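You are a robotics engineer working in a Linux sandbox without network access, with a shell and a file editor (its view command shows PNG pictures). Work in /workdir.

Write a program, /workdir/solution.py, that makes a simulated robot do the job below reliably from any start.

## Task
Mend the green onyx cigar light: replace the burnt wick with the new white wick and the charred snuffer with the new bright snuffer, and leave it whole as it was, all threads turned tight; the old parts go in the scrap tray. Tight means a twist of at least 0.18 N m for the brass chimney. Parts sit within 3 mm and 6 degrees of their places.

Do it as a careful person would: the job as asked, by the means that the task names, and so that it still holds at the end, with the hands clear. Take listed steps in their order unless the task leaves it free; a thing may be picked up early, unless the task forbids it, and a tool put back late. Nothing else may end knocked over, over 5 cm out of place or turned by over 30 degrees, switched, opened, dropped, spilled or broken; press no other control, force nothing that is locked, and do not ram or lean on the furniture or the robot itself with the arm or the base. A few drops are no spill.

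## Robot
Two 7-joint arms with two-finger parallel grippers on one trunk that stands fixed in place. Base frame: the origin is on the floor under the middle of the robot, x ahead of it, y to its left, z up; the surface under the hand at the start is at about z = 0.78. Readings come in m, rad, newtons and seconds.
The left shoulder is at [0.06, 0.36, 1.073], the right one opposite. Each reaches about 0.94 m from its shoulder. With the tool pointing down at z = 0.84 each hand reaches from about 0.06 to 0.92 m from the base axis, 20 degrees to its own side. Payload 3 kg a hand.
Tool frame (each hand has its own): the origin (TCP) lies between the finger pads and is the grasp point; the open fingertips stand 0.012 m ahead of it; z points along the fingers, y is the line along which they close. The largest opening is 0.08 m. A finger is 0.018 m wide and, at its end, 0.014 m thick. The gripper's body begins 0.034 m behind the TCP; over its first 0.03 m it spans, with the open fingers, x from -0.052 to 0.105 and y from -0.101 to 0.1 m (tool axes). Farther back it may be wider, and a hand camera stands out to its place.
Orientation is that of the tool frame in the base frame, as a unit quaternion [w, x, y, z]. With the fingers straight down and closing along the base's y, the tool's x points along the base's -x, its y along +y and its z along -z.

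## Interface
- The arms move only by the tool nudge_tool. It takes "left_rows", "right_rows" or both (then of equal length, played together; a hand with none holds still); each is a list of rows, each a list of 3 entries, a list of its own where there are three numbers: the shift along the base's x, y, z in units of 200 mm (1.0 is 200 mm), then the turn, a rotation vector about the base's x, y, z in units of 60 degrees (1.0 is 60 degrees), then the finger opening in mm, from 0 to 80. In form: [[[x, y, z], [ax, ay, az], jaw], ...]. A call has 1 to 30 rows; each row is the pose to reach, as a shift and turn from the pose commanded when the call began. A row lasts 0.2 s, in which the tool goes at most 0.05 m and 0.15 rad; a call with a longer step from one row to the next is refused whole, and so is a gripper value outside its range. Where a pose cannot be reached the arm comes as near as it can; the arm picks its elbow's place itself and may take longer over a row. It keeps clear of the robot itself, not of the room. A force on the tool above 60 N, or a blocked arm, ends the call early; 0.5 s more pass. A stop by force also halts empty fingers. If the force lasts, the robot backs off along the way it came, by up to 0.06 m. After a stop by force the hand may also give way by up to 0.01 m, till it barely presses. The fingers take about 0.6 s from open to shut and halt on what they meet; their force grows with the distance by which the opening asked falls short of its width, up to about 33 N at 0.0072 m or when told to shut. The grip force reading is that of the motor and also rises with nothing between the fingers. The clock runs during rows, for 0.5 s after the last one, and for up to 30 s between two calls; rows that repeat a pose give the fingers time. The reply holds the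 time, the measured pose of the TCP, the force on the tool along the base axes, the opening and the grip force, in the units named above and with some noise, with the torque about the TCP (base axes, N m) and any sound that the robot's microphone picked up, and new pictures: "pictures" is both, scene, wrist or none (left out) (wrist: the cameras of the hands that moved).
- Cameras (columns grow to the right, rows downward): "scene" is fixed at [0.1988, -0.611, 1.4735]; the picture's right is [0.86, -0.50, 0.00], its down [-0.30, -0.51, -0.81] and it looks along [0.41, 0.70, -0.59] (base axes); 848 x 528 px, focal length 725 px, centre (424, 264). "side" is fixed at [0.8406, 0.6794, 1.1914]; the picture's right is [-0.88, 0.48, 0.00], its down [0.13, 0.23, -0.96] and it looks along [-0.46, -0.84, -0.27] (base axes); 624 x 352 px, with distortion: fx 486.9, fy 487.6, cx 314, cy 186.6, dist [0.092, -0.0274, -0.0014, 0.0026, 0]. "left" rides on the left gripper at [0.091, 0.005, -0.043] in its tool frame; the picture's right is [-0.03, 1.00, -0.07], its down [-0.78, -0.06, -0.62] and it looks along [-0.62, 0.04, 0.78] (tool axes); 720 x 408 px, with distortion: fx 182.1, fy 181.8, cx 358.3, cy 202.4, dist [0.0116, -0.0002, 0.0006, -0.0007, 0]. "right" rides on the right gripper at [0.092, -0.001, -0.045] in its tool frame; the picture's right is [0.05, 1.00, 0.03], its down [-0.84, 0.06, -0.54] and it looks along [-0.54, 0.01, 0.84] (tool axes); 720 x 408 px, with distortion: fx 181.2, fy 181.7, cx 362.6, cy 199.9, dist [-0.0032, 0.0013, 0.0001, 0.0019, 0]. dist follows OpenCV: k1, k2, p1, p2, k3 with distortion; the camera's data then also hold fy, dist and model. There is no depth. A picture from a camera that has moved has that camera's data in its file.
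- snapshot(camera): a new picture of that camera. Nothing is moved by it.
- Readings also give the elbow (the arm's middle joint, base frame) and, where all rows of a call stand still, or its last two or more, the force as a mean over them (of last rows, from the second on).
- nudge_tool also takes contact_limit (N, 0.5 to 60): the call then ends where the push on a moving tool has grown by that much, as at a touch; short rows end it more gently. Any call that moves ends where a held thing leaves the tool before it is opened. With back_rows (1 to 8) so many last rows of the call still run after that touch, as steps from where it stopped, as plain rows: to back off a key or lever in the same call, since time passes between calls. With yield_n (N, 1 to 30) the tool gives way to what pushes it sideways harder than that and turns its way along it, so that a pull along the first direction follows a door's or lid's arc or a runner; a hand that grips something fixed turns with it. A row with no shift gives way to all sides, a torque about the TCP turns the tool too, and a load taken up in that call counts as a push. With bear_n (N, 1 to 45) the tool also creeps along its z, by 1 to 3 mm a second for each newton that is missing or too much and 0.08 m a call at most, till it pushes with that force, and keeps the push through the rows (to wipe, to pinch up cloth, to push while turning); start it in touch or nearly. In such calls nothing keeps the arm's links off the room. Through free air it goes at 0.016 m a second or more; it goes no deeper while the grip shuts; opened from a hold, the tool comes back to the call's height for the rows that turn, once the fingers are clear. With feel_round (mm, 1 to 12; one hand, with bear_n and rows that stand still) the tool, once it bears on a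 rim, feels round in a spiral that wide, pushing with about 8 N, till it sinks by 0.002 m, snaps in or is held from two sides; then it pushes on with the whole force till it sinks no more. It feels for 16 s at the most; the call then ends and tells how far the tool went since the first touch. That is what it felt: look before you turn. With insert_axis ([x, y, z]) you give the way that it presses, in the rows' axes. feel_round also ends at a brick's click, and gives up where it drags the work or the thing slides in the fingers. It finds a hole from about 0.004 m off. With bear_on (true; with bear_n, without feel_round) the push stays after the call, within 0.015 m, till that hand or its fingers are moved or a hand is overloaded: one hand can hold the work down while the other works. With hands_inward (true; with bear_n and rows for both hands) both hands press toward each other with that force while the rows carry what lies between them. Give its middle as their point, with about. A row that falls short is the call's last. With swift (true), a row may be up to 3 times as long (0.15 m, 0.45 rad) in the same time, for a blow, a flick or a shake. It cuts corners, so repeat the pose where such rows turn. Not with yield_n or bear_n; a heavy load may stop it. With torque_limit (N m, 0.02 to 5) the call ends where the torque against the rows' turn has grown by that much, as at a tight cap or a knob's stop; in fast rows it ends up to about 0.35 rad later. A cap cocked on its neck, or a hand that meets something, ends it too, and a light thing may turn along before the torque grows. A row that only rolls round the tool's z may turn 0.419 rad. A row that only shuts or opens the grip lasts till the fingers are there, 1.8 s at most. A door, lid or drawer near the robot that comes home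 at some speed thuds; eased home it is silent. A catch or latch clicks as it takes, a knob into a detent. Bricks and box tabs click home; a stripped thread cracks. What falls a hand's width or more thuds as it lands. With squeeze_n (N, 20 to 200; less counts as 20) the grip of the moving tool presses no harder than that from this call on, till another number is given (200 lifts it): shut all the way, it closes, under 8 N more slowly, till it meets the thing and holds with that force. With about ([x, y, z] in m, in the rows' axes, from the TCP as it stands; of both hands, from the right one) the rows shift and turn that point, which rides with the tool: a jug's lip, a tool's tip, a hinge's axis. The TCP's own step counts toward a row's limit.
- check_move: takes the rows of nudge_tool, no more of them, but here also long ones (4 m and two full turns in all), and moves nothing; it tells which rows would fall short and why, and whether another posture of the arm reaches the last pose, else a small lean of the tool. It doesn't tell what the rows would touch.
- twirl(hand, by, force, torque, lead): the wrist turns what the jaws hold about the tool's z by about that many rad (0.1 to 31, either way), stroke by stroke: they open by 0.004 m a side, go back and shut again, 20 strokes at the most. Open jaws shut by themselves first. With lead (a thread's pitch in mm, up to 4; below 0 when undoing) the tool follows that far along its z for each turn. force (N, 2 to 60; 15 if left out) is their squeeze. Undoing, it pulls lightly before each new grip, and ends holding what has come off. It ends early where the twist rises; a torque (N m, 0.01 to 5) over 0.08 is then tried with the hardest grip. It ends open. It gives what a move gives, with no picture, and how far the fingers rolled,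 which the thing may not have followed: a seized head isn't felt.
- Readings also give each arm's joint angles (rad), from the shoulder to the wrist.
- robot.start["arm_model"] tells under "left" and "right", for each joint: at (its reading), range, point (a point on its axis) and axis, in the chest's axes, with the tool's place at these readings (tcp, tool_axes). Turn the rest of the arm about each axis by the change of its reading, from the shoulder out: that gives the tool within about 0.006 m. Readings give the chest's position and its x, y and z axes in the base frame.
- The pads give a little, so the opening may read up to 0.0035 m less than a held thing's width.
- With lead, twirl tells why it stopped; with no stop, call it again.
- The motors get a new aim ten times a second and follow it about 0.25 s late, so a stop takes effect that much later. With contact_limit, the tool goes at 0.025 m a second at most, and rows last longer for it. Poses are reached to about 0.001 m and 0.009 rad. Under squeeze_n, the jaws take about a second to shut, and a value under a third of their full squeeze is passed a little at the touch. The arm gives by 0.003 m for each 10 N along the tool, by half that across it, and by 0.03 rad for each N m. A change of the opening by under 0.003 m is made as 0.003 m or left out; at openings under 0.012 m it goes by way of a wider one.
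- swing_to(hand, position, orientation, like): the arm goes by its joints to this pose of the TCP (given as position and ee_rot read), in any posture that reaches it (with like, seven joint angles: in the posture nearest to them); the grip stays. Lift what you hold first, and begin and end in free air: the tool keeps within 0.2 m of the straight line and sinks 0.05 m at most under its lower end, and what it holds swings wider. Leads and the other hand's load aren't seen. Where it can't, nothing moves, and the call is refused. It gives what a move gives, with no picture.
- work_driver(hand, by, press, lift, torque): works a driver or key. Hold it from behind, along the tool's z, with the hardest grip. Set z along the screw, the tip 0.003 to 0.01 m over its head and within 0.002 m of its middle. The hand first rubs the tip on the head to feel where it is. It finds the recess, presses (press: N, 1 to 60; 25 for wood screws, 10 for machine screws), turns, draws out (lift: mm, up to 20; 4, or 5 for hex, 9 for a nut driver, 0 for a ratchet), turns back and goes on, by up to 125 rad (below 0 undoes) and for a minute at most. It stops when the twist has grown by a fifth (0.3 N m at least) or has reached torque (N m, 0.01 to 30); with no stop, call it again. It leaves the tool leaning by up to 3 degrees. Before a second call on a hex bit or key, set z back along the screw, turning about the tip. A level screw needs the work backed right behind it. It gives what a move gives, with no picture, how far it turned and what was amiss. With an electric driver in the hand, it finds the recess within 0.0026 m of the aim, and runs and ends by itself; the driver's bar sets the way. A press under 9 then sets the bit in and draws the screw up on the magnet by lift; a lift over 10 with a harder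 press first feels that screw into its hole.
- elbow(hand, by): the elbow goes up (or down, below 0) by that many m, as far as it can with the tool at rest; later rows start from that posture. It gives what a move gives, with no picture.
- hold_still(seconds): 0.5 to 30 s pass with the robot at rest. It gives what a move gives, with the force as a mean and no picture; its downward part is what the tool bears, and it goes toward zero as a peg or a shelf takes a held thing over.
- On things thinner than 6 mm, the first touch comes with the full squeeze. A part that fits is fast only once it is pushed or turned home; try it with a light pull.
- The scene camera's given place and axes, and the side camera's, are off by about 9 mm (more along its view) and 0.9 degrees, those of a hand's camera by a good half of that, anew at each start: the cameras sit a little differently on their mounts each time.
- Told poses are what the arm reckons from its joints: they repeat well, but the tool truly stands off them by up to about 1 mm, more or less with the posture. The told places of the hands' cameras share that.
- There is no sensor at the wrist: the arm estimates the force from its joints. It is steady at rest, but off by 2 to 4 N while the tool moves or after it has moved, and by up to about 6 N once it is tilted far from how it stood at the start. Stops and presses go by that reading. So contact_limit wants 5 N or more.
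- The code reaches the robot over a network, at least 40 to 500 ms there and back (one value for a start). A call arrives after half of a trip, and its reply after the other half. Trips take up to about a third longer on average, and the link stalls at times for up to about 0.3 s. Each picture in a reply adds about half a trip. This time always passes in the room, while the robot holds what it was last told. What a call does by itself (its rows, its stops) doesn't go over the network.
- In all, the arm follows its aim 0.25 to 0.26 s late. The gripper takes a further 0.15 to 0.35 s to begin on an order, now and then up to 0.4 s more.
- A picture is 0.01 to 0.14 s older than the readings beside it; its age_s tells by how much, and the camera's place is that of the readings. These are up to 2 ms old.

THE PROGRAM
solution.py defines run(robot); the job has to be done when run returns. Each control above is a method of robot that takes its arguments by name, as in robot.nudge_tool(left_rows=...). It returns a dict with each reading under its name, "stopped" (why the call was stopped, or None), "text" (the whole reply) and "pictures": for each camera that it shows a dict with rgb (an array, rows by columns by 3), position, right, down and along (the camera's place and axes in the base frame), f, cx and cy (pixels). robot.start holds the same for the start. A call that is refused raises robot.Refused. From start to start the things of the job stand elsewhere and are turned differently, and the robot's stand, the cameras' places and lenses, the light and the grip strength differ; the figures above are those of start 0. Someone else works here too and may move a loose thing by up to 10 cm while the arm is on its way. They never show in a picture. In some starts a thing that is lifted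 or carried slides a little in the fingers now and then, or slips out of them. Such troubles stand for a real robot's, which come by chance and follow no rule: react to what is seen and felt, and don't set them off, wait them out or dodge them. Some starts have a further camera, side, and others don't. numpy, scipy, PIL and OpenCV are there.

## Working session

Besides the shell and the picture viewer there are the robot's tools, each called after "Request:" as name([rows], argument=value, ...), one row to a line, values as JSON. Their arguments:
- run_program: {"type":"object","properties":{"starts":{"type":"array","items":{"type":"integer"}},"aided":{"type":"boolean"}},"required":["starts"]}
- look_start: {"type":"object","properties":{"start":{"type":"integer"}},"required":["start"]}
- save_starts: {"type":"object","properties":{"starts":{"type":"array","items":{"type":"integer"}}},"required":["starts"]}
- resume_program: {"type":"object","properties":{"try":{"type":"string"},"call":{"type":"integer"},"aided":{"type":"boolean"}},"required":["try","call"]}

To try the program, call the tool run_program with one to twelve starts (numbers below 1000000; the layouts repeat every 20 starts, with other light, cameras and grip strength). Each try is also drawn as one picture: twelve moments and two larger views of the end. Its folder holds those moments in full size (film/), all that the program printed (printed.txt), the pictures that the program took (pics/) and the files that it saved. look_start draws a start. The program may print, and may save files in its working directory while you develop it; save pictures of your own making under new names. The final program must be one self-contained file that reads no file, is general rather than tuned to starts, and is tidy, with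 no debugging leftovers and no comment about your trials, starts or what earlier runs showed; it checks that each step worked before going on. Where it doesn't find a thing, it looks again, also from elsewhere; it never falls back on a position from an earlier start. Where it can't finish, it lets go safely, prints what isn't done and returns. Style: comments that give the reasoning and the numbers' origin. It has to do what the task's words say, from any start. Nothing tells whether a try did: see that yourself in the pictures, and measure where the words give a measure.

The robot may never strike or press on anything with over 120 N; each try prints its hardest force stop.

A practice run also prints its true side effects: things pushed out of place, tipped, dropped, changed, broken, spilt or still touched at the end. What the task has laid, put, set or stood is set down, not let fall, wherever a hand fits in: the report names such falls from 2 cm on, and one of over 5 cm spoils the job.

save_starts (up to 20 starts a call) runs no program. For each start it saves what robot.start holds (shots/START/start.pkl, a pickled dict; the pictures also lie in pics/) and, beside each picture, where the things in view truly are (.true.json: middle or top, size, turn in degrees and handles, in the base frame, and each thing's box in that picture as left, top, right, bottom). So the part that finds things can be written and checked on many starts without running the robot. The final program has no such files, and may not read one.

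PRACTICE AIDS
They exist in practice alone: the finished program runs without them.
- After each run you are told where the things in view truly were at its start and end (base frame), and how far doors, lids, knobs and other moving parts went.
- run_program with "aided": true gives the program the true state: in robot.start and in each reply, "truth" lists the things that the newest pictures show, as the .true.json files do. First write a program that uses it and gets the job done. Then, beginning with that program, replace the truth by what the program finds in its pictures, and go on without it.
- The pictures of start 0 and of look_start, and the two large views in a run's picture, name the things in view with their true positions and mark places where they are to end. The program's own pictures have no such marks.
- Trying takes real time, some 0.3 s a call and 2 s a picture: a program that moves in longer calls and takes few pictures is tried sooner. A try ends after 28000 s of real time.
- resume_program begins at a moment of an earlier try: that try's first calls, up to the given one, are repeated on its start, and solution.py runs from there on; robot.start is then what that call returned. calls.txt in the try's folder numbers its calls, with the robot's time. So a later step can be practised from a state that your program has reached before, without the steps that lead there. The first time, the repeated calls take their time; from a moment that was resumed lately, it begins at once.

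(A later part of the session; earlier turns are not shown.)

```bash
cd /workdir && cat src/50_hands.py src/60_planning.py
```

```text
# ------------------------------------------------------------------- hands

class Dropped(Trouble):
    """What the hand held is no longer in it."""


class Rig:
    """The robot, its newest readings and its two hands."""

    def __init__(self, robot):
        self.robot, self.readings = robot, dict(robot.start)
        self.right, self.left = Hand(self, "right"), Hand(self, "left")
        self.right.other, self.left.other = self.left, self.right
        self.hands = (self.right, self.left)

    def call(self, control, **arguments):
        try:
            reply = getattr(self.robot, control)(**arguments)
        except self.robot.Refused as refusal:
            raise Trouble(f"{control} was refused: {refusal}") from refusal
        self.readings.update(reply)
        return reply

    def move(self, paths, **options):
        """Moves the hands along their equally long paths; ends at the first stop."""
        paths = {hand: [hand.pose, *path] for hand, path in paths.items()}
        count = min(map(len, paths.values())) - 1
        for first in range(0, count, 18):       # 18 rows keep a call's turn under half a circle
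            rows = {f"{hand.name}_rows": [hand.row(path[first], pose)
                                          for pose in path[first + 1:first + 19]]
                    for hand, path in paths.items()}
            reply = self.call("nudge_tool", **rows, **options)
            if "left the tool" in (reply["stopped"] or ""):
                raise Dropped("the part left the fingers")
            if reply["stopped"]:
                break
            if "out of reach" in reply["text"]:
                raise Trouble("the arm fell short")
        return reply

    def push(self, ways, sound):
        """Has each hand push its way, ever harder, till a sound is heard; tells whether it was.

        The arms are springs, so a force is set by aiming that much farther. It
        rises to 50 N: fits take up to 42, and the arm stops itself at 60.
        """
        idle = {hand: (hand.pose, hand.reading("contact_force")) for hand in ways}

        def aim_at(force):
            missing = {hand: force * way + hand.reading("contact_force") - idle[hand][1]
                       for hand, way in ways.items()}
            return self.move({hand: [hand.pose + Hand.GIVE * missing[hand]] for hand in ways})

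        try:
            for force in range(6, 64, 3):
                reply = aim_at(min(force, 50))
                log("push", *[f"{(h.pose.p - idle[h][0].p) / MM} {h.reading('contact_force') - idle[h][1]}" for h in ways])  # DEV
                if sound in str(reply.get("heard")):
                    return True
                if reply["stopped"] or any(np.linalg.norm(hand.pose.p - idle[hand][0].p) > 0.008
                                           for hand in ways):
                    break
            return False
        finally:
            for _ in range(3):
                aim_at(0)

    def picture(self, camera):
        return self.call("snapshot", camera=camera)["pictures"][camera]


class Hand:
    GIVE = 0.3 * MM     # for each newton

    def __init__(self, rig, name):
        self.rig, self.name, self.other = rig, name, None
        self.side = 1 if name == "left" else -1
        start = rig.readings
        self.arm = Arm(start["arm_model"][name],
                       Pose(start["chest position"], np.array(start["chest axes"]).T))
        self.eye = self.pose.inverse() * View(start["pictures"][name]).told
        self.mount = None       # its camera's true seat, once found
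        self.jaw = self.gap     # the opening that is asked for
        self.load = None        # the held part, with its pose in the tool frame
        # In front of its shoulder the hand is out of the other's way.
        self.rest = Pose(self.arm.shoulder + (0.28, 0.04 * self.side, 0.05), tool_down(np.pi))

    def reading(self, key):
        return np.array(self.rig.readings[f"{self.name}_{key}"], float)

    @property
    def pose(self):
        return Pose(self.reading("position"),
                    Rotation.from_quat(np.roll(self.reading("ee_rot"), -1)).as_matrix())

    @property
    def gap(self):
        return float(self.reading("finger_gap"))

    def body(self):
        return gripper(self.pose, self.gap)

    def cloud(self):
        """Points on the hand and the forearm."""
        ball = Arm.LINK_RADIUS * unit(grid(*[(-1, 0, 1)] * 3))
        return np.vstack([self.body().cloud(),
                          *(self.arm.links(self.reading("joint angles"))[:, None] + ball)])

    def row(self, start, pose):
        return [((pose.p - start.p) / 0.2).tolist(),
                (turn_vector(pose.R @ start.R.T) / (60 * DEG)).tolist(),
                float(np.clip(self.jaw / MM, 0, 80))]

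    def move(self, path, **options):
        return self.rig.move({self: path}, **options)

    def go(self, pose, step=0.04):
        """Straight to a pose through free air."""
        self.cross(between(self.pose, pose, step))

    def cross(self, path):
        stop = self.move(path + path[-1:])["stopped"]       # one more row lets the arm catch up
        if stop:
            raise Trouble(f"the {self.name} hand was stopped on its way: {stop}")

    def feel(self, pose, slow=0.008):
        """Toward a pose till something is touched; returns how far (m) it fell short.

        A stop comes 0.25 s late, so the last stretch goes at 7 mm a second,
        which adds some 6 N to the 5 N that the arm can tell from its friction.
        """
        start = self.pose
        near = pose + min(slow, np.linalg.norm(start.p - pose.p)) * unit(start.p - pose.p)
        self.move(between(start, near, 0.005) + between(near, pose, 0.0014), contact_limit=5)
        return float((pose.p - self.pose.p) @ unit(pose.p - start.p))

    def set_jaw(self, gap):
        if abs(gap - self.jaw) > MM:
            self.jaw = gap
            self.move([self.pose])

    def held(self):
        return self.load.at(self.pose * self.load.pose)

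    def look(self):
        screens = [self.body()] + ([self.held()] if self.load else [])
        return View(self.rig.picture(self.name), self.mount, screens)


class Space:
    """What one hand has to keep clear of, and the ways through it."""

    CLUTTER_HEIGHT = 0.19   # m: swabs and tools stand this high beside and behind the board
    MARGINS = np.array([1] * 6 + [5] * 7)   # mm, for the fingers and for the rest of the hand

    def __init__(self, bench, hand, *but, others=None):
        """All things but those named count, and the other arm unless others take its place."""
        self.bench, self.hand, self.shared = bench, hand, bool(others)
        others = [hand.other] if others is None else others
        self.points = np.vstack([thing.cloud() for thing in bench.things(*but) + others])

    def room(self, pose, gap):
        """The mm that the hand has to spare at this pose, up to 20."""
        boxes = gripper_boxes(round(gap / MM))
        corners = pose.outer(boxes.corners * MM)
        over_floor = (corners[..., 2] - self.bench.floor(corners)).min(1) / MM - self.MARGINS
        if over_floor[:6].min() < -0.3:     # the fingertips have to go all but down to the floor
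            return over_floor.min()
        local = pose.inner(self.points) / MM
        near = local[(abs(local - (28, 0, -110)) < (105, 127, 145)).all(1)]
        return min(20, over_floor[6:].min(), (boxes.distances(near) - self.MARGINS).min())

    def exposure(self, pose):
        """How far (m) the hand reaches into where clutter may stand."""
        corners = pose.outer(gripper_boxes(0).corners[6:].reshape(-1, 3) * MM)
        board = self.bench.board
        x, y, z = board.inner(corners).T
        beyond = np.maximum(x - BOARD_HALF[0], abs(y) - BOARD_HALF[1]) * board.scale
        return np.minimum(beyond, self.CLUTTER_HEIGHT - z * board.scale).max(initial=0)

    def costs(self, poses, gap, spare=0):
        """How awkward each pose is; inf where it touches something or is out of reach."""
        rooms = np.array([self.room(pose, gap) for pose in poses])
        costs = np.full(len(poses), np.inf)
        # Where both hands work together, each wrist has to keep to its own side.
        sides = np.array([-self.hand.side * unit(pose.axis[:2])[1] for pose in poses])
        free = np.flatnonzero((rooms > spare) & ((sides > 0.35) | (not self.shared)))
        if len(free):
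            postures, strains = self.hand.arm.postures([poses[i] for i in free])
            for i, posture, strain in zip(free, postures, strains):
                if self.links_clear(posture):
                    costs[i] = strain + 6 / (rooms[i] + 1) + (self.exposure(poses[i]) / 0.05) ** 2
        return costs

    def links_clear(self, posture):
        links = self.hand.arm.links(posture)
        return (links[:, 2].min() - self.bench.board.pose.p[2] > Arm.LINK_RADIUS
                and np.linalg.norm(self.points - links[:, None], axis=2).min() > Arm.LINK_RADIUS)

    def is_free(self, path):
        """Whether the hand and its load have 6 mm to spare all along the path."""
        gap, load = max(self.hand.gap, self.hand.jaw), self.hand.load
        if load:
            cloud = load.cloud() / MM
            bounds = Boxes(np.c_[cloud.min(0), cloud.max(0)])
            if any(bounds.distances(pose.inner(self.points) / MM)[0] < 6
                   or load.at(pose * load.pose).underside < self.bench.floor(pose.p) + 6 * MM
                   for pose in path):
                return False
        return all(self.room(pose, gap) > 6 for pose in path)

    def route(self, goal):
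        """The lowest way up, across and down that is free: what slips out falls least."""
        start, arm = self.hand.pose, self.hand.arm
        easiest = arm.postures([goal])[1][0]
        exposure = max(self.exposure(start), self.exposure(goal), 0.03) + 0.01
        for rise in (0, 0.02, 0.04, 0.06, 0.09, 0.12, 0.16, 0.2, 0.25):
            level = min(start.p[2], goal.p[2]) + rise
            a, b = (pose + max(0, level - pose.p[2]) * Z for pose in (start, goal))
            for whole_turns in (0, 1, -1):
                path = between(start, a) + between(a, b, 0.04, whole_turns) + between(b, goal)
                postures = arm.follow(self.hand.reading("joint angles"), path)
                if postures is None or arm.strain(postures[-1]) > easiest + 0.8:
                    continue
                across = [a] + between(a, b, 0.01, whole_turns)
                if (max(map(self.exposure, across)) < exposure and self.is_free(across)
                        and all(map(self.links_clear, postures))):
                    return path
        return None

    def travel(self, goal):
        """Takes the hand through free air to goal."""
        hand = self.hand
        path = self.route(goal)
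        if path is None:
            # The arm needs another posture. A swing may sag by 5 cm, so it is made high up.
            level = self.bench.board.pose.p[2] + self.CLUTTER_HEIGHT + 0.1
            a, b = (pose + max(0, level - pose.p[2]) * Z for pose in (hand.pose, goal))
            log("swing")  # DEV
            hand.go(a)
            quaternion = np.roll(Rotation.from_matrix(b.R).as_quat(), 1)
            hand.rig.call("swing_to", hand=hand.name, position=b.p.tolist(),
                          orientation=quaternion.tolist(),
                          like=hand.arm.postures([goal])[0][0].tolist())
            path = between(hand.pose, goal)
        hand.cross(path)


# ---------------------------------------------------------------- planning

ROLLS = np.arange(0, 360, 15) * DEG
# Angles between the hand and a part's axis. Above 0 the camera is on the low
# side of an upright part, which runs out of room sooner.
PITCHES = (0, 20, -20, 35, -35, 55, -55, 65, -70, 75, -80, -90, -97)
FINGERTIP, HALF_PAD = 0.012, 0.009


class Grip:
    """A way to hold a part: the tool's pose in the part's frame, the width there, a cost."""

    def __init__(self, pose, width, cost):
        self.pose, self.width, self.cost = pose, width, cost
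        self.opening = width + 0.01     # leaves 5 mm on each side

    def around(self, place):
        """Tool poses for the part in this place; it is round, so any side will do."""
        return [place * Pose(R=turn(roll * Z)) * self.pose for roll in ROLLS]


def side_grips(part, pitches=PITCHES, height=None):
    """Grips across a part's axis.

    The pads' lowest corner is at the part's grip height. They reach up to 6 mm
    past its axis, but stay 1.3 mm short of a floor that it may lie on.
    """
    grips = []
    for pitch in np.array(pitches) * DEG:
        sine, cosine = abs(np.sin(pitch)), abs(np.cos(pitch))
        past = np.clip(part.lathe.radius * part.scale - 1.3 * MM - HALF_PAD * cosine, 0, 6 * MM * sine)
        tip = (((height or part.grip_height) * part.scale + HALF_PAD * sine) * Z
               - past * np.sign(pitch) * X)
        R = tool_down(0, pitch)
        grips.append(Grip(Pose(tip - FINGERTIP * R[:, 2], R), 2 * part.grip_radius * part.scale,
                          2 * abs(pitch)))
    return grips


def knob_grips(snuffer, firm):
    """Grips for pulling at a snuffer; its body tapers, so they take its knob.

    The firm ones come from the side and reach past the knob till it lies at
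    the pads' rear edge, which bites and holds some 40 percent more.
    """
    grips = []
    for pitch in np.array((-70, 70, -80) if firm else (0, 12, -12, 22, -22)) * DEG:
        R = tool_down(0, pitch)
        knob = np.array((5.5 * np.sign(pitch), 0, -6) if firm else (0, 0, 6.5)) * MM
        grips.append(Grip(Pose(KNOB_HEIGHT * snuffer.scale * Z - R @ knob, R),
                          2 * KNOB_RADIUS * snuffer.scale, 2 * abs(pitch)))
    return grips


def cheapest(space, poses, gap, extra=0.0):
    """The cost and the pose of the best choice; of equals, the one with least turning."""
    if not poses:
        return np.inf, None
    now = space.hand.pose.R
    costs = (space.costs(poses, gap) + extra
             + [0.1 * np.linalg.norm(turn_vector(pose.R @ now.T)) for pose in poses])
    return costs.min(), poses[costs.argmin()]


def plan_put(space, grip, goals):
    """The best tool pose that brings a held part to one of the (cost, pose) goals."""
    return cheapest(space, [pose for _, goal in goals for pose in grip.around(goal)],
                    grip.opening, np.repeat([cost for cost, _ in goals], len(ROLLS)))


def plan_pick(space, part, grips, put_cost):
    """The cost, tool pose and grip that are best for taking a part and then putting it."""
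    best = np.inf, None, None
    for grip in grips:
        if grip.cost + 0.6 < best[0]:       # even the easiest two poses cost 0.6
            cost, pose = cheapest(space, grip.around(part.pose), grip.opening, grip.cost)
            if cost < best[0]:
                cost += put_cost(grip)
            if cost < best[0]:
                best = cost, pose, grip
    return best


def plan_pull(bench, hand, part, grips, put_cost):
    """Like plan_pick, with a pose for the other hand low on the chimney under the part.

    Should that hand slide, its fingers come to bear on the tank's shoulder.
    """
    chimney = bench.chimney
    jump = 0.02 * Z     # the arm springs up by this much when the snuffer lets go
    holding = side_grips(chimney, (40, 48, -60, -70, -80, -90), height=1.5)
    holds, gap = [pose for grip in holding for pose in grip.around(chimney.pose)], holding[0].opening
    costs = Space(bench, hand.other, chimney, others=[part.at(part.pose + jump)]).costs(holds, gap)
    best = np.inf, None, None, None
    for i in np.argsort(costs)[:20]:
        if costs[i] + 2 < best[0]:
            space = Space(bench, hand, part, others=[gripper(holds[i], gap)])
            cost, pose, grip = plan_pick(space, part, grips, put_cost)
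            if cost + costs[i] < best[0]:
                best = cost + costs[i], pose, grip, holds[i]
    return best


def distances_to_things(bench, spots, *but):
    """How far each spot is, seen from above, from whatever stands on the board."""
    points = np.vstack([thing.cloud() for thing in bench.things(*but)])
    return cKDTree(points[:, :2]).query(np.asarray(spots)[..., :2])[0]


def parking_spots(bench, part):
    """Free spots on the felt with their costs: roomy, not far, and apart from each other."""
    spots = bench.board.outer(grid(np.arange(-70, 71, 10), np.arange(-170, 171, 10), [0]))
    room = distances_to_things(bench, spots, part)
    way = np.linalg.norm(spots - bench.lighter.pose.p, axis=1)
    costs = 100 * np.maximum(0.045 - room, 0) + 8 * abs(way - 0.11)
    chosen = []
    for i in np.argsort(costs):
        if (room[i] > 0.024 and bench.floor(spots[i]) < spots[i, 2] + 2 * MM
                and all(np.linalg.norm(spots[i] - spot) > 0.04 for _, spot in chosen)):
            chosen.append((costs[i], spots[i]))
    return chosen[:4]


def parking_goals(bench, part):
    return [(cost, Pose(spot)) for cost, spot in parking_spots(bench, part)]


def tray_goals(bench, part):
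    """Free places toward either end of the tray; a snuffer had better stand.

    A wick is let go with its tail on the floor and its middle 1 cm above it.
    """
    tray = bench.tray
    tilts = (0, 56) if part.lathe is SNUFFER else (70,)
    choices = [part.resting(tray.outer((0, y, TRAY_FLOOR)), tilt * DEG, tray.pose.yaw + azimuth)
               for y in (-24, 24) for tilt in tilts for azimuth in (ROLLS[::3] if tilt else [0])]
    rooms = distances_to_things(bench, [choice.cloud() for choice in choices], part).min(1)
    return [(0.01 / room + 2 * (choice.pose.tilt - tilts[0] * DEG), choice.pose)
            for choice, room in zip(choices, rooms) if room > 0.005]


def aimed(hand, R, target, height, steepen=0.0):
    """The tool pose with axes R, this high over target, whose camera looks at it."""
    sight, eye = R @ hand.eye.axis - steepen * Z, R @ hand.eye.p
    return Pose(target - eye + sight * (height + eye[2]) / sight[2], R)


def viewpoints(bench, hand, part, count=2):
    """Tool poses for close, unhidden looks at a part from well different sides."""
    space, target = Space(bench, hand), part.middle
    top = part.cloud()[:, 2].max() - target[2]
    choices = list(itertools.product(ROLLS[::2], (0, 20 * DEG, -20 * DEG), (0.045, 0.08, 0.12)))
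    poses = [aimed(hand, tool_down(azimuth, lean), target, top + height)
             for azimuth, lean, height in choices]
    eyes = np.array([pose.outer(hand.eye.p) for pose in poses])
    probes = part.cloud()[::8] + 0.002 * Z
    hidden = [np.any([thing.hides(probes, eye) for thing in bench.things(part)], 0).mean()
              for eye in eyes]
    costs = (space.costs(poses, 0.08, spare=6) + 8 * np.array(hidden)
             + [2 * abs(lean) + 25 * height for _, lean, height in choices])
    sights, chosen, now = unit(target - eyes), [], hand.pose
    for _ in range(count):
        i = np.argmin(costs + [0.3 * np.linalg.norm(turn_vector(pose.R @ now.R.T)) for pose in poses])
        if not np.isfinite(costs[i]):
            raise Trouble(f"the {hand.name} hand cannot get a look at the {part.name}")
        now = poses[i]
        chosen.append(now)
        costs = costs + 8 * np.maximum(0.8 - np.linalg.norm(sights - sights[i], axis=1), 0)
    return chosen
```

```bash
cd /workdir && cat src/70_job.py; cat dev/wrap.py dev/aid.py dev/x_t.py dev/build.py dev/rec.py dev/lg
```

```text
# ----------------------------------------------------------------- the job

class Job:
    # Camera azimuth and lean in degrees, and how far to the hand's own side it looks (m).
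    # Both angles vary widely, which is what reveals the camera's mount.
    SURVEY = ((180, -10, 0.06), (120, -10, 0.08), (60, -15, 0.05),
              (150, 20, 0.05), (180, -30, 0.0), (225, 10, 0.02))
    SURE = 0.5              # likeness from close by: parts reach 0.6, other things 0.4
    HOVER = 0.03            # m between the fingertips and a part for the last look
    PITCH = 1.5             # mm a turn: the chimney's thread
    TWIST = 0.3             # N m: the 0.18 asked for, and a margin

    def __init__(self, robot):
        self.rig, self.bench = Rig(robot), Bench()
        self.tight = self.snapped = False
        self.pulls = 0

    # --- looking

    def find_board(self):
        pictures = self.rig.robot.start["pictures"]
        views = [View(pictures[name]) for name in ("scene", "left", "right")]
        for ahead in (0.5, 0.6, 0.42):
            for hand in self.rig.hands:     # at the height they start at, which is clear
                hand.go(Pose((ahead, 0.24 * hand.side, hand.pose.p[2]), tool_down(np.pi, -15 * DEG)))
                views.append(hand.look())
            try:
                self.bench.board.pose, self.bench.board.scale = find_felt(views)
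                return
            except Trouble:
                continue
        raise Trouble("the board was not found")

    def use(self, hand):
        """Clears the way for a hand."""
        other = hand.other
        if np.linalg.norm(other.pose.p - other.rest.p) > 0.03:
            Space(self.bench, other).travel(other.rest)
        return hand

    def survey(self, hand):
        """Six views of the whole work place from above its clutter."""
        space, middle, views = Space(self.bench, self.use(hand)), self.bench.board.pose.p, []
        if not hand.load:
            hand.jaw = 0.08
        for azimuth, lean, aside in self.SURVEY:
            pose = aimed(hand, tool_down(hand.side * azimuth * DEG, lean * DEG),
                         middle + (0.03, hand.side * aside, 0), Space.CLUTTER_HEIGHT + 0.03, 0.6)
            nearer = np.arange(0, 0.2, 0.03)
            cost, pose = cheapest(space, [pose + way * unit((hand.rest.p - pose.p) * (1, 1, 0))
                                          for way in nearer], 0.08, 10 * nearer)
            if np.isfinite(cost):
                space.travel(pose)
                views.append(hand.look())
        if not hand.mount:
            hand.mount = find_mount(views, middle - BOARD_THICKNESS * MM * Z)
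            for view in views:
                view.pose = view.told * hand.mount
        return views

    def close_views(self, hand, part, count=2):
        if not hand.mount:
            self.survey(hand)
        space, views = Space(self.bench, self.use(hand)), []
        hand.jaw = 0.08
        for pose in viewpoints(self.bench, hand, part, count):
            space.travel(pose)
            views.append(hand.look())
        return views

    def find_lighter(self, views):
        bench = self.bench
        pose, scale = find_felt(views)
        boards = [fit([bench.board.at(pose * Pose(R=turn(half * Z)), scale)], views, (),
                      0.01, 0.02, (0, 0, 0.1), 0.1) for half in (0, np.pi)]
        board, = max(boards, key=lambda board: match(board, views))
        bench.board.pose, bench.board.scale = board.pose, board.scale
        lighter = bench.lighter.at(Pose(board.outer(LIGHTER_ON_BOARD), board.pose.R), board.scale)
        bench.set_lighter(best_shift([lighter], views, 0.105, 0.003).pose, board.scale)
        log("board", match([board], views), board.scale / MM, err(board))  # DEV
        self.refit_lighter(views, 0.002, 0.01)

    def refit_lighter(self, views, height=0.0, growth=0.0):
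        bench = self.bench
        whole = fit([bench.lighter, *bench.stack], views, [bench.board], 0.003,
                    (0.005, 0.005, height), (0, 0, 0.03), growth)
        log("lighter", match(whole, views), whole[0].scale / MM, (whole[0].pose.p - bench.lighter.pose.p) / MM, err(whole[0]))  # DEV
        if match(whole, views, [bench.board]) < 0.35:
            raise Trouble("the lighter is not where it was")
        bench.board.pose = bench.board.pose + (whole[0].pose.p - bench.lighter.pose.p) * (growth == 0, growth == 0, 1)
        bench.set_lighter(whole[0].pose, whole[0].scale)

    def find_tray(self, views):
        tray, score = find_tray(self.bench, views)
        log("tray", score, err(tray))  # DEV
        if score < self.SURE:
            raise Trouble("the tray was not found")
        self.bench.tray = tray

    def find_things(self, hand):
        bench, views = self.bench, self.survey(hand)
        self.find_lighter(views)
        self.find_tray(views)
        for part in (bench.new_snuffer, bench.new_wick):
            found = find_part(bench, part, views)
            part.pose = found[0][0].pose if found else None
            log(part.name, [round(s, 2) for _, s in found[:4]], err(part))  # DEV
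        self.refit_lighter(views + self.close_views(hand, bench.chimney), 0.002, 0.01)

    def guesses(self, hand, part, views):
        """Where a part may be: where it was, elsewhere in the newest views, or farther off."""
        if part.pose:
            yield part
        for look in (lambda: views, lambda: self.survey(hand), lambda: self.survey(hand.other)):
            wider, tried = look(), []
            for guess, score in find_part(self.bench, part, wider) if wider else ():
                if (score > 0.3 and len(tried) < 3
                        and all(np.linalg.norm(guess.middle - spot) > 0.02 for spot in tried)):
                    tried.append(guess.middle)
                    log("guess", score, err(guess))  # DEV
                    yield guess

    def locate(self, hand, part):
        """Finds a loose part exactly, from close by; returns the views."""
        bench, views = self.bench, []
        for guess in self.guesses(hand, part, views):
            part.pose = guess.pose
            views[:] = self.close_views(hand, part)
            spot = np.array([*part.middle[:2], bench.floor(part.middle)])
            tries = [try_rest(bench, part, spot, tilt * DEG, views) for tilt in part.rests]
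            seen, score = max(tries + [settle(bench, part, views)], key=lambda pair: pair[1])
            log("locate", part.name, [round(s, 2) for _, s in tries], score, tone_step(seen, views), err(seen))  # DEV
            if score > self.SURE:
                part.pose = seen.pose
                return views
            part.pose = None
        raise Trouble(f"the {part.name} was not found")

    # --- taking

    def hover(self, hand, part, pose, views):
        """Goes to just above a grip and looks again; returns the grip as it is then."""
        bench, grip = self.bench, part.pose.inverse() * pose
        top = part.cloud()[:, 2].max()
        Space(bench, self.use(hand)).travel(pose + (top + self.HOVER - pose.p[2]) * Z)
        view = hand.look()
        if part in bench.stack:
            self.refit_lighter([view])
        else:
            seen, _ = settle(bench, part, views + [view])
            score = likeness(bench, seen, [view])
            log("hover", score, (seen.middle - part.middle) / MM, err(seen))  # DEV
            if score < self.SURE / 2:
                raise Trouble(f"the {part.name} has been moved")
            part.pose = seen.pose
        return part.pose * grip

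    def close_on(self, hand, part, pose, width):
        short = hand.feel(pose)
        if short > 0.002:
            raise Trouble(f"the fingers met something on the way to the {part.name}")
        off = (hand.pose.p - pose.p) / MM  # DEV
        hand.set_jaw(0)
        log("grip", part.name, hand.name, "pitch", angle_between(-pose.axis, part.pose.axis) / DEG, "off", off, "gap", (hand.gap - width) / MM, hand.reading("contact_force"), "G", hand.reading("gripper_force"))  # DEV
        # The pads give, so the gap may read up to 3.5 mm under the width.
        if not -0.0035 < hand.gap - width < 0.0015:
            raise Trouble(f"the fingers did not close on the {part.name}")

    def pull_off(self, hand, hold):
        """Pulls the snuffer off while the other hand holds the chimney down.

        The snuffer's catch may be several times stronger than the lighter's weight.
        """
        other, chimney = hand.other, self.bench.chimney
        back, grip = hold + -0.06 * hold.axis, side_grips(chimney)[0]
        other.jaw = grip.opening
        Space(self.bench, other).travel(back)
        try:
            self.close_on(other, chimney, hold, grip.width)
            self.rig.push({hand: Z, other: -Z}, "pop")
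            if hand.feel(hand.pose + 0.012 * Z, 0) > 0.003 or hand.gap < 0.005:
                raise Trouble("the snuffer did not come off")
        finally:
            other.set_jaw(grip.opening)
            other.go(back)

    def unscrew(self, hand):
        for _ in range(3):
            reply = self.rig.call("twirl", hand=hand.name, by=-31, force=60,
                                  lead=-self.PITCH * self.bench.lighter.scale / MM)
            if "come off" in reply["text"]:
                return
        raise Trouble("the chimney did not come off")

    def take(self, part, goals):
        """Takes a part up with the hand that can best bring it to one of the goals."""
        bench, views, hold = self.bench, [], None
        pulling = part in bench.stack and part.lathe is SNUFFER
        for hand in self.rig.hands:
            if part not in bench.stack:
                views = self.locate(hand, part)
            space = Space(bench, hand, part, others=[])
            put_cost = lru_cache(lambda grip: plan_put(space, grip, goals(bench, part))[0])
            if pulling:
                cost, pose, grip, hold = plan_pull(bench, hand, part, knob_grips(part, self.pulls), put_cost)
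            else:
                cost, pose, grip = plan_pick(space, part, side_grips(part), put_cost)
            log("plan", part.name, hand.name, cost)  # DEV
            if pose:
                break
        else:
            raise Trouble(f"no hand can get at the {part.name}")
        before = bench.lighter.pose.p
        hand.jaw = grip.opening
        pose = self.hover(hand, part, pose, views)
        self.close_on(hand, part, pose, grip.width)
        held = hand.pose.inverse() * part.pose
        held.p[1] = 0       # the fingers centre it between them
        if pulling:
            self.pulls += 1
            self.pull_off(hand, hold + (bench.lighter.pose.p - before))
        elif part is bench.chimney and part in bench.stack:
            self.unscrew(hand)
        hand.load, part.pose = part.at(held), None
        rise = 0.012
        if part in bench.stack:
            bench.stack.remove(part)
            rise += bench.summit() - hand.held().underside
        if hand.feel(hand.pose + max(rise, 0.002) * Z, 0) > 0.003:
            raise Trouble(f"the {part.name} is stuck")
        return self.use(hand)

    # --- putting

    def carry(self, hand, part, goals, over):
        """Brings the held part to just above the best goal; returns the tool's pose there."""
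        bench = self.bench
        space = Space(bench, hand)
        cost, pose = plan_put(space, Grip(hand.load.pose.inverse(), hand.gap, 0), goals(bench, part))
        if not np.isfinite(cost):
            raise Trouble(f"the {hand.name} hand cannot put the {part.name} there")
        space.travel(pose + over * Z)
        return pose

    def let_go(self, hand, part):
        part.pose, hand.load = hand.held().pose, None
        hand.set_jaw(hand.gap + 0.01)
        hand.go(hand.pose + (part.cloud()[:, 2].max() + self.HOVER - hand.pose.p[2]) * Z, 0.01)
        hand.look()  # DEV
        log("left", part.name, err(part))  # DEV

    def set_down(self, hand, part, goals):
        pose = self.carry(hand, part, goals, 0.03)
        view = hand.look()
        log("held", err(hand.held()))  # DEV
        short = hand.feel(pose + -0.005 * Z, 0.012)
        log("set down", short / MM - 5, hand.reading("contact_force"))  # DEV
        self.let_go(hand, part)

    def insert(self, hand, part):
        bench = self.bench
        depth = bench.summit() - bench.seated(part).underside
        pose = self.carry(hand, part, seat_goals, depth + 0.012)
        before = bench.lighter.pose.p
        self.refit_lighter([hand.look()])
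        log("held", err(hand.held()))  # DEV
        pose = pose + (bench.lighter.pose.p - before)
        hand.go(pose + (depth + 0.003) * Z)
        short = hand.feel(pose + -0.003 * Z, 0.02) - 0.003
        log("insert", part.name, short / MM, (hand.pose.p - pose.p) / MM, hand.reading("contact_force"))  # DEV
        if short > (part.proud + 2) * part.scale:
            reply = hand.move([hand.pose], bear_n=8, feel_round=4, insert_axis=[0, 0, -1])
            short = hand.pose.p[2] - pose.p[2]
            log("felt", (hand.pose.p - pose.p) / MM, brief(reply))  # DEV
        if short > (part.proud + 2) * part.scale:
            raise Trouble(f"the {part.name} did not go in")
        if part is bench.chimney:
            self.tighten(hand)
        self.let_go(hand, part)
        bench.stack.append(part)
        part.pose = bench.seated(part).pose

    def tighten(self, hand):
        for _ in range(2):
            z = hand.pose.p[2]  # DEV
            reply = self.rig.call("twirl", hand=hand.name, by=31, force=20, torque=self.TWIST,
                                  lead=self.PITCH * self.bench.lighter.scale / MM)
            hand.jaw = hand.gap
            log("tighten", (hand.pose.p[2] - z) / MM, brief(reply))  # DEV
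            if reply["stopped"]:
                break

    def press(self, hand, part):
        bench = self.bench
        _, pose, grip = plan_pick(Space(bench, hand, part), part, knob_grips(part, False), lambda grip: 0)
        hand.jaw = grip.opening
        Space(bench, hand).travel(pose + 0.02 * Z)
        hand.feel(pose + 0.004 * Z)
        hand.set_jaw(grip.width + 0.002)
        log("dome", hand.feel(pose + -0.005 * Z) / MM - 5)  # DEV
        self.rig.push({hand: -Z}, "snap")
        hand.go(pose + self.HOVER * Z, 0.01)

    def run(self):
        bench = self.bench
        self.find_board()
        self.find_things(self.rig.right)
        for part, goals in ((bench.old_snuffer, tray_goals), (bench.chimney, parking_goals),
                            (bench.collar, parking_goals), (bench.old_wick, tray_goals)):
            try:
                hand = self.take(part, goals)
            except Trouble:
                if part is not bench.old_snuffer:
                    raise
                self.rig.right.set_jaw(0.03)
                self.rig.right.go(self.rig.right.pose + 0.03 * Z)
                hand = self.take(part, goals)
            self.set_down(hand, part, goals)
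        for part in (bench.new_wick, bench.collar, bench.chimney, bench.new_snuffer):
            hand = self.take(part, seat_goals)
            self.insert(hand, part)
        self.press(hand, part)
        self.refit_lighter(self.close_views(hand, part))
        self.use(hand.other)


def seat_goals(bench, part):
    return [(0.0, bench.seated(part).pose)]


def run(robot):
    Job(robot).run()
import pickle, traceback, time as _time
np.set_printoptions(precision=2, suppress=True, linewidth=200)
_LOG=[]; _CALLS=[]; ECHO=True
def log(*a):
    s=f'[{len(_CALLS)}] '+' '.join(f'{x:.2f}' if isinstance(x,(float,np.floating)) else str(x) for x in a); _LOG.append(s)
    if ECHO: print(s)
def brief(r): return ' | '.join(l for l in r['text'].split('\n') if not l.startswith(('left_','chest','right_')))
def err(t):
    """estimate minus newest truth (mm), tilts"""
    if t is None or not t.pose: return ''
    name={'lighter':'onyx cigar light body','board':'green job board','collar':'steel wick collar','chimney':'brass chimney'}.get(t.name,t.name)
    for i,c in enumerate(_CALLS[::-1]):
        for x in (c[2].get('truth') or []) if c[0]=='snapshot' else []:
            if x['name']==name:
                if hasattr(t,'lathe'): return f"E{(t.outer(t.lathe.top/2*Z)-x['centre'])/MM} tilt {t.pose.tilt/DEG:.0f}/{x['tilt']} age{i}"
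                return f"E{(t.pose.p-[*x['centre'][:2],x['foot_top_z'][0]+(name[:5]=='green')*11.5*t.scale])/MM}"
    return ''
class _Rec:
    def __init__(s,r): s.r=r; s.start=r.start; s.Refused=r.Refused; s.first=s.slim(r.start)
    def slim(s,rep):
        rep=dict(rep); rep['pictures']={k:{**p,'rgb':cv2.imencode('.png',np.asarray(p['rgb']))[1]} for k,p in (rep.get('pictures') or {}).items()}; return rep
    def __getattr__(s,n):
        def f(**kw):
            try: rep=getattr(s.r,n)(**kw)
            except s.Refused as e: log('REFUSED',n,e); raise
            _CALLS.append((n,kw,s.slim(rep)))
            if rep.get('stopped') or rep.get('heard'): log('  ->',n,str(rep.get('stopped'))[:110],rep.get('heard') or '')
            return rep
        return f
_run=globals().get('run')
def run(robot):
    global ECHO
    ECHO=False; r=_Rec(robot); t=_time.process_time()
    try: _run(r)
    except Exception: print(traceback.format_exc()[-900:])
    finally:
        log('cpu',_time.process_time()-t)
        open('log.txt','w').write('\n'.join(_LOG)+'\n'); pickle.dump((r.first,_CALLS),open('calls.pkl','wb'))
def truth_job(robot):
    T={}
    for cam in ('left','right','scene'):
        s=robot.snapshot(camera=cam); robot.start.setdefault('pictures',{})
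        if not robot.start['pictures']: robot.start['pictures']={}
        robot.start['pictures'][cam]=s['pictures'][cam]; T.update({t['name']:t for t in s['truth']})
    job=Job(robot); b=job.bench; o=T['onyx cigar light body']; g=T['green job board']; s=max(g['size'])/403
    b.set_lighter(Pose([*o['centre'][:2],o['foot_top_z'][0]],turn((o['yaw']+90)*DEG*Z)),s); b.board.pose=Pose([*g['centre'][:2],o['foot_top_z'][0]],b.lighter.pose.R); b.board.scale=s
    for h in job.rig.hands:
        if h.reading('gripper_force')>10: h.jaw=0
    return job
def tz(robot,*names,cam='right'):
    T={t['name']:t for t in robot.snapshot(camera=cam).get('truth') or [] if 'centre' in t}
    return ' '.join(f"{n[:5]}{np.array(T[n]['centre'])/MM}/{T[n].get('tilt')}/{T[n].get('yaw')}" for n in T if any(k in n for k in names))
def run(robot):
    job=truth_job(robot); rig=job.rig; R=rig.right; b=job.bench
    print(tz(robot,'chimney','onyx'))
    p=Pose(b.chimney.outer(26*Z)+.0155*Z,R.pose.R)
    def roll(a,dz=0,**kw):
        s=R.pose; n=int(abs(a)/.4)+1
        return R.move([Pose(s.p+dz*t*Z,s.R@turn(a*t*Z)) for t in np.r_[1:n+1,n]/n],**kw)
    R.go(p)
    for i in range(5):
        roll(2.5); R.go(Pose(p.p+i*.0006*Z,R.pose.R)); R.set_jaw(0); f=R.reading('contact_force'); roll(-2.5,.0006)
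        o=tz(robot,'chimney'); f1=R.reading('contact_force')-f
        R.go(R.pose+.004*Z,.001); print(i,o,f1,R.reading('contact_force')-f,tz(robot,'chimney','onyx'),R.reading('joint angles')[[0,6]])
        R.go(R.pose+-.004*Z,.001); R.set_jaw(.04)
"""build.py [final] [extra.py]: src/*.py -> solution.py (dev build keeps '# DEV' lines and records replies)"""
import sys,glob
final='final' in sys.argv
s=''.join(open(f).read() for f in sorted(glob.glob('/workdir/src/*.py')))
if final: s=''.join(l for l in s.splitlines(True) if not l.rstrip().endswith('# DEV'))
else:
    for f in sys.argv[1:]: s+='\n\n'+open(f).read()
    s+='\n\n'+open('/workdir/dev/wrap.py').read()
    open('/workdir/dev/sol.py','w').write(s)
open('/workdir/solution.py','w').write(s); print(len(s.splitlines()),'lines')
import sys,pickle,glob,time; sys.path.insert(0,'/workdir/dev')
from sol import *
def fat(rep):
    rep=dict(rep); rep['pictures']={k:{**p,'rgb':cv2.imdecode(p['rgb'],1)} for k,p in rep['pictures'].items()}; return rep
def load(d):
    """start, list of dict(call,cam,pic,tool,gap,truth)"""
    first,calls=pickle.load(open(f'/workdir/runs/{d}/calls.pkl','rb')); st=dict(first); T={t['name']:t for t in first.get('truth') or []}; S=[]
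    for i,(n,kw,rep) in enumerate(calls):
        st.update(rep); T.update({t['name']:t for t in rep.get('truth') or []})
        for k,p in fat(rep)['pictures'].items():
            tool=Pose(st[k+'_position'],Rotation.from_quat(np.roll(st[k+'_ee_rot'],-1)).as_matrix()) if k in('left','right') else None
            S.append(dict(call=i+1,cam=k,pic=p,tool=tool,gap=st.get(k+'_finger_gap'),truth=dict(T),st=dict(st)))
    return fat(first),S
def view(s,mount=None): return View(s['pic'],mount,[gripper(s['tool'],s['gap'])] if s['tool'] else [])
def sheet(ims,cols,f='/workdir/v/a.jpg'):
    H=max(i.shape[0] for i in ims);W=max(i.shape[1] for i in ims); ims=[cv2.copyMakeBorder(i,0,H-i.shape[0],0,W-i.shape[1],0) for i in ims]
    while len(ims)%cols: ims.append(ims[0]*0)
    cv2.imwrite(f,np.vstack([np.hstack(ims[i:i+cols]) for i in range(0,len(ims),cols)]),[cv2.IMWRITE_JPEG_QUALITY,92])
def overlay(v,things,size=360,screens=(),label='',pad=1.25):
    c=v.project(np.vstack([t.cloud() for t in things])); c=c[c[:,0]>-900]
    if not len(c): return np.zeros((size,size,3),'u1')
    m=(c.min(0)+c.max(0))/2; k=size/(np.ptp(c,axis=0).max()*pad)
    im=cv2.warpAffine(v.rgb[...,::-1],np.array([[k,0,size/2-k*m[0]],[0,k,size/2-k*m[1]]]),(size,size),flags=cv2.INTER_CUBIC)
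    for t in things:
        P,_=t.edges(v.pose.p,[o for o in things if o is not t]+v.screens+list(screens))
        for p in (v.project(P)-m)*k+size/2: cv2.circle(im,tuple((p*8).astype(int)),8,(255,0,255),-1,cv2.LINE_AA,3)
    cv2.putText(im,str(label),(3,14),0,.5,(0,0,255),1); return im
import os
def survey(d):
    """calibrated survey views of an x_survey run + truth bench"""
    st,S=load(d); T=S[-1]['truth']; b=Bench(); o=T['onyx cigar light body']; g=T['green job board']; s=max(g['size'])/403
    b.set_lighter(Pose([*o['centre'][:2],o['foot_top_z'][0]],turn((o['yaw']+90)*DEG*Z)),s); b.board.pose=Pose([*g['centre'][:2],o['foot_top_z'][0]],b.lighter.pose.R); b.board.scale=s
    f=f'/workdir/runs/{d}/mount.pkl'
    if not os.path.exists(f):
        M={k:find_mount([view(x) for x in S[i:i+6]],b.board.pose.p-.011*Z) for k,i in(('left',2),('right',8))}; pickle.dump({k:(m.p,m.R) for k,m in M.items()},open(f,'wb'))
    M={k:Pose(*m) for k,m in pickle.load(open(f,'rb')).items()}
    return b,[view(x,M[x['cam']]) for x in S[2:]],S[2:]
RUNS=[f'016_start{i}' for i in(0,1,2,5,7,12,13,19)]
def gridim(im,x0,y0,k,step=10,lab=2):
    """rows = first coord from x0, cols = second from y0, k px per mm"""
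    im=np.ascontiguousarray(im.clip(0,255).astype('u1')); o=im.copy()
    for i in range(int(np.ceil(x0/step)),int((x0+im.shape[0]/k)/step)+1):
        r=int(round((i*step-x0)*k)); cv2.line(o,(0,r),(im.shape[1],r),(255,255,255),1)
    for i in range(int(np.ceil(y0/step)),int((y0+im.shape[1]/k)/step)+1):
        r=int(round((i*step-y0)*k)); cv2.line(o,(r,0),(r,im.shape[0]),(255,255,255),1)
    im=cv2.addWeighted(im,.8,o,.2,0)
    for i in range(-400,400,step*lab):
        cv2.putText(im,str(i),(0,int((i-x0)*k)+4),0,.38,(0,0,255)); cv2.putText(im,str(i),(int((i-y0)*k)-10,10),0,.38,(0,0,255))
    return im
def refine(make,x,cases,rounds=2,free=None):
    """coordinate descent on profile numbers; cases = [[part,views,screens]]"""
    x=np.array(x,float)
    def put(x):
        L=make(x)
        for c in cases: c[0]=c[0].at(c[0].pose); c[0].shapes=(*c[0].shapes[:-1],L); c[0].lathe=L
    def cost(x):
        put(x); t=n=0
        for p,V,sc in cases:
            for v in V:
                P,px,nr,w=seen_edges([p],v,sc)
                if not len(P): continue
                k=v.focal[0]/np.linalg.norm(P.mean(0)-v.pose.p)*MM; win=max(1,.7*k); o,s=nearest_edges(v,px,nr,win); t+=(w*s*np.exp(-.5*(o/(.6*win))**2)).sum()*k; n+=w.sum()*k
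        return -t/n
    for r in range(rounds):
        for i in free or range(len(x)):
            ds=np.array([-.8,-.4,-.2,0,.2,.4,.8])/(1+r*.5); cs=[cost(x+d*np.eye(len(x))[i])+.002*abs(d) for d in ds]; x[i]+=ds[np.argmin(cs)]
        print(round(cost(x),3),x)
        for c in cases: c[0]=fit([c[0]],c[1],c[2],.001,(.003,.003,.0005),(.03,.03,.1))[0]
    return x
#!/bin/bash
# lg RUN [from-call] : compact log
awk -v f=${2:-0} '{c=substr($1,2)+0} c<f{next} /force on the tool changed/{next} / push /{n++; if(n%5) next} {print}' /workdir/runs/$1/log.txt | sed -e 's/  */ /g; s/\[ /[/g; s/ age0//; s/np.float64//g' | cut -c1-${3:-190}
```

View /workdir/start0/pics/000_scene.png

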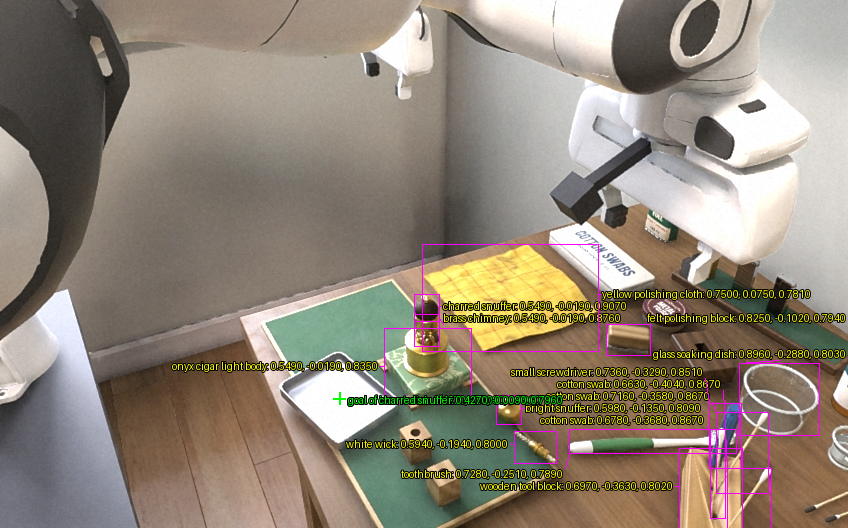

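```bash
cd /workdir && ls runs/029_start0 runs/029_start0/pics | head -80; dev/lg 029_start0; cat dev/calls.py
```

```text
runs/029_start0:
calls.pkl
calls.txt
film
film.png
log.txt
pics
printed.txt
solution.py

runs/029_start0/pics:
000_left.json
000_left.png
000_right.json
000_right.png
000_scene.json
000_scene.png
000_side.json
000_side.png
002_right.json
002_right.png
004_left.json
004_left.png
008_right.json
008_right.png
011_right.json
011_right.png
013_right.json
013_right.png
016_right.json
016_right.png
018_right.json
018_right.png
021_right.json
021_right.png
024_right.json
024_right.png
026_right.json
026_right.png
029_right.json
029_right.png
059_right.json
059_right.png
089_right.json
089_right.png
093_right.json
093_right.png
096_right.json
096_right.png
107_right.json
107_right.png
112_right.json
112_right.png
115_right.json
115_right.png
121_right.json
121_right.png
125_right.json
125_right.png
127_right.json
127_right.png
134_right.json
134_right.png
138_right.json
138_right.png
140_right.json
140_right.png
144_right.json
144_right.png
146_right.json
146_right.png
152_right.json
152_right.png
[17] mount 1457 1138 [3.4 5.96 0.24] [0.33 0.07 -0.3 ] 0.68
[17] board 0.74 1.05 E[1.32 0.47 -0.42]
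[17] lighter 0.68 1.04 [-0.44 -0.69 1.66] E[0.26 -0.35 1.31]
[17] tray 0.84 E[1.47 0.57 1.26]
[17] bright snuffer [(0.71), (0.71), (0.56), (0.56)] E[-0.59 -0.51 0.83] tilt 0/0
[17] white wick [(0.62), (0.56), (0.35), (0.35)] E[-1.34 0.81 0.9 ] tilt 90/90
[21] lighter 0.69 1.04 [-0.15 0.11 0.09] E[0.11 -0.24 1.4 ]
[21] plan charred snuffer right 4.61
[23] lighter 0.66 1.04 [-0.42 -0.02 0. ] E[-0.3 -0.26 1.4 ]
[25] grip charred snuffer right pitch 22.00 off [-0.23 0.74 -0.04] gap -1.08 [0.9 -0.3 0.8] G 32.8
[29] grip chimney left pitch 90.00 off [-0.16 0.16 0.03] gap -1.45 [-1.1 -1.4 -0.4] G 32.5
[34] push [0.8 -0.5 2.3] [-2.1 -1. -14.1] [0.6 -0.3 -0.1] [1. -1.1 15. ]
[37] -> nudge_tool stopped in row 1 (right hand): the held thing left the tool; the commanded pose is now the measured one 
[44] plan charred snuffer right 8.43
[48] lighter 0.65 1.04 [-1.28 -0.77 0. ] E[-0.58 -0.03 1.4 ]
[50] grip charred snuffer right pitch 70.00 off [0.66 -0.19 -0.23] gap -0.08 [1.9 1.6 0.6] G 33.2
[54] grip chimney left pitch 80.00 off [-0.03 -0.91 -0.12] gap -1.75 [4. -0.6 0.7] G 32.7
[57] push [0.1 0. 0. ] [0.7 -1.5 -12.8] [-0.1 0.1 0.2] [-3.8 2.2 12. ]
[59] -> nudge_tool None pop
[68] swing
[72] held E[0.87 -0.37 1.03] tilt 56/56
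[73] set down -0.89 [-0.4 1.2 1.4]
[76] left charred snuffer E[-1.02 0.56 1.14] tilt 56/58
[76] plan chimney right 1.61
[78] lighter 0.63 1.04 [0.53 0.62 0. ] E[-0.05 -0.41 1.4 ]
[80] grip chimney right pitch 0.00 off [-0.05 0.51 0.18] gap -0.05 [2.2 0. 0.7] G 33.1
[82] -> twirl it has come off its thread and is still held 
[87] held E[0.8 -0.43 1.22] tilt 0/1
[88] set down 0.11 [0.6 0. -0.8]
[91] left chimney E[0.95 0.75 1.32] tilt 0/0
[91] plan collar right 2.60
[94] lighter 0.67 1.04 [-0.43 -0.16 0. ] E[-0.48 0.44 1.4 ]
[96] grip collar right pitch 0.00 off [0.38 0.46 0.68] gap -0.97 [0.3 0.3 1.4] G 33.2
[99] held E[0.58 -0.39 1.69] tilt 0/0
[100] set down 0.10 [0.1 1.5 2.3]
[103] left collar E[0.65 -0.44 1.29] tilt 0/0
[103] plan burnt wick right 4.98
[105] lighter 0.63 1.04 [0.27 0.24 0. ] E[-0.21 0.68 1.4 ]
[107] grip burnt wick right pitch 20.00 off [0.01 -0.17 -0.82] gap -0.83 [-0.5 1. -0.1] G 32.6
[111] held E[-0.82 0.1 -0.17] tilt 70/70
[112] set down -4.11 [0. 2.1 3. ]
[115] left burnt wick E[0.96 3. 2.95] tilt 70/80
[120] locate white wick [(0.06), (0.77)] 0.77 0.52 E[-0.07 0.81 0.98] tilt 90/90
[120] plan white wick right 10.20
[122] hover 0.64 [0.16 -0.1 -0.17] E[0.09 0.71 0.81] tilt 90/90
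[124] grip white wick right pitch 80.00 off [0.24 0.07 -0.2 ] gap -0.83 [0.2 1.1 0.3] G 32.9
[128] lighter 0.34 1.04 [-0.2 0.2 0. ] E[-0.41 0.88 1.4 ]
[128] cpu 52.08
import sys,pickle,numpy as np
np.set_printoptions(precision=1,suppress=True,linewidth=200)
first,C=pickle.load(open(f'/workdir/runs/{sys.argv[1]}/calls.pkl','rb'))
for i in range(int(sys.argv[2]),min(len(C),int(sys.argv[3]))+1):
    n,kw,r=C[i-1]; o=f'{i} {n}'
    for h in('right','left'):
        if h+'_rows' in kw or kw.get('hand')==h:
            R=kw.get(h+'_rows'); o+=f' {h[0]}'+(f' n{len(R)} d{np.array(R[-1][0])*200} w{np.array(R[-1][1])*60} j{R[-1][2]:.0f}' if R else '')+f" t{r['time']:.0f} p{np.array(r[h+'_position'])*1000} F{r[h+'_contact_force']} g{r[h+'_finger_gap']*1000:.1f}/{r[h+'_gripper_force']}"
            if 'q' in sys.argv: o+=f" q{r[h+'_joint angles']}"
    print(o,' | '.join(l for l in r['text'].split('\n') if not l.startswith(('left_','chest','right_','time','pict')))[:260] if 't' in sys.argv else '')
```

```bash
cd /workdir && sed -i 's/if match(whole, views, \[bench.board\]) < 0.35:/if match(whole, views, [bench.board]) < 0.2:/' src/70_job.py && python3 dev/build.py
```

```text
1668 lines
```

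Request:
run_program(starts=[0], aided=true)

```text
start 0: the program ran to its end; ended at 602 s after 181 calls; force stops 0; side effects: none; picture: runs/031_start0/film.png
truly, at the start (base frame, m): white wick middle [0.594, -0.194, 0.8], turned 13.0 degrees; brass chimney middle [0.549, -0.019, 0.876], turned -91.0 degrees; bright snuffer middle [0.598, -0.135, 0.809], turned -81.0 degrees; charred snuffer middle [0.549, -0.019, 0.907], turned -91.0 degrees; scrap top [0.427, -0.009, 0.796], turned -168.0 degrees; cotton swab middle [0.678, -0.368, 0.867], turned 131.0 degrees; cotton swab middle [0.716, -0.358, 0.867], turned 131.0 degrees; cotton swab middle [0.663, -0.404, 0.867], turned 131.0 degrees; small screwdriver middle [0.736, -0.329, 0.851], turned -29.0 degrees; wooden tool block middle [0.697, -0.363, 0.802], turned -49.0 degrees; toothbrush middle [0.728, -0.251, 0.789], turned -26.0 degrees; yellow polishing cloth middle [0.75, 0.075, 0.781], its own corners [[0.657, 0.181, 0.781], [0.643, -0.013, 0.781], [0.837, -0.028, 0.781], [0.851, 0.166, 0.781]], 100% lying open; onyx cigar light body middle [0.549, -0.019, 0.835], turned -91.0 degrees; felt polishing block middle [0.825, -0.102, 0.794], turned -41.0 degrees; glass soaking dish middle [0.896, -0.288, 0.803], turned -94.0 degrees; spirit bottle cap middle [0.991, -0.334, 0.905], turned -37.0 degrees
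truly, at the end (base frame, m): white wick middle [0.549, -0.019, 0.858], turned 42.0 degrees; brass chimney middle [0.549, -0.02, 0.876], turned 37.0 degrees; bright snuffer middle [0.549, -0.02, 0.907], turned -79.0 degrees; burnt wick middle [0.426, 0.012, 0.803], turned -83.0 degrees; charred snuffer middle [0.433, -0.034, 0.813], turned -63.0 degrees; scrap top [0.428, -0.009, 0.796], turned -168.0 degrees; cotton swab middle [0.663, -0.404, 0.867], turned 131.0 degrees; cotton swab middle [0.678, -0.368, 0.867], turned 131.0 degrees; cotton swab middle [0.716, -0.358, 0.867], turned 131.0 degrees
truly, parts that move: swab tin lid turns from 0 (shut) to 102 (open) degrees: -0 at the start, -0 to -0 on the way, -0 at the end
```

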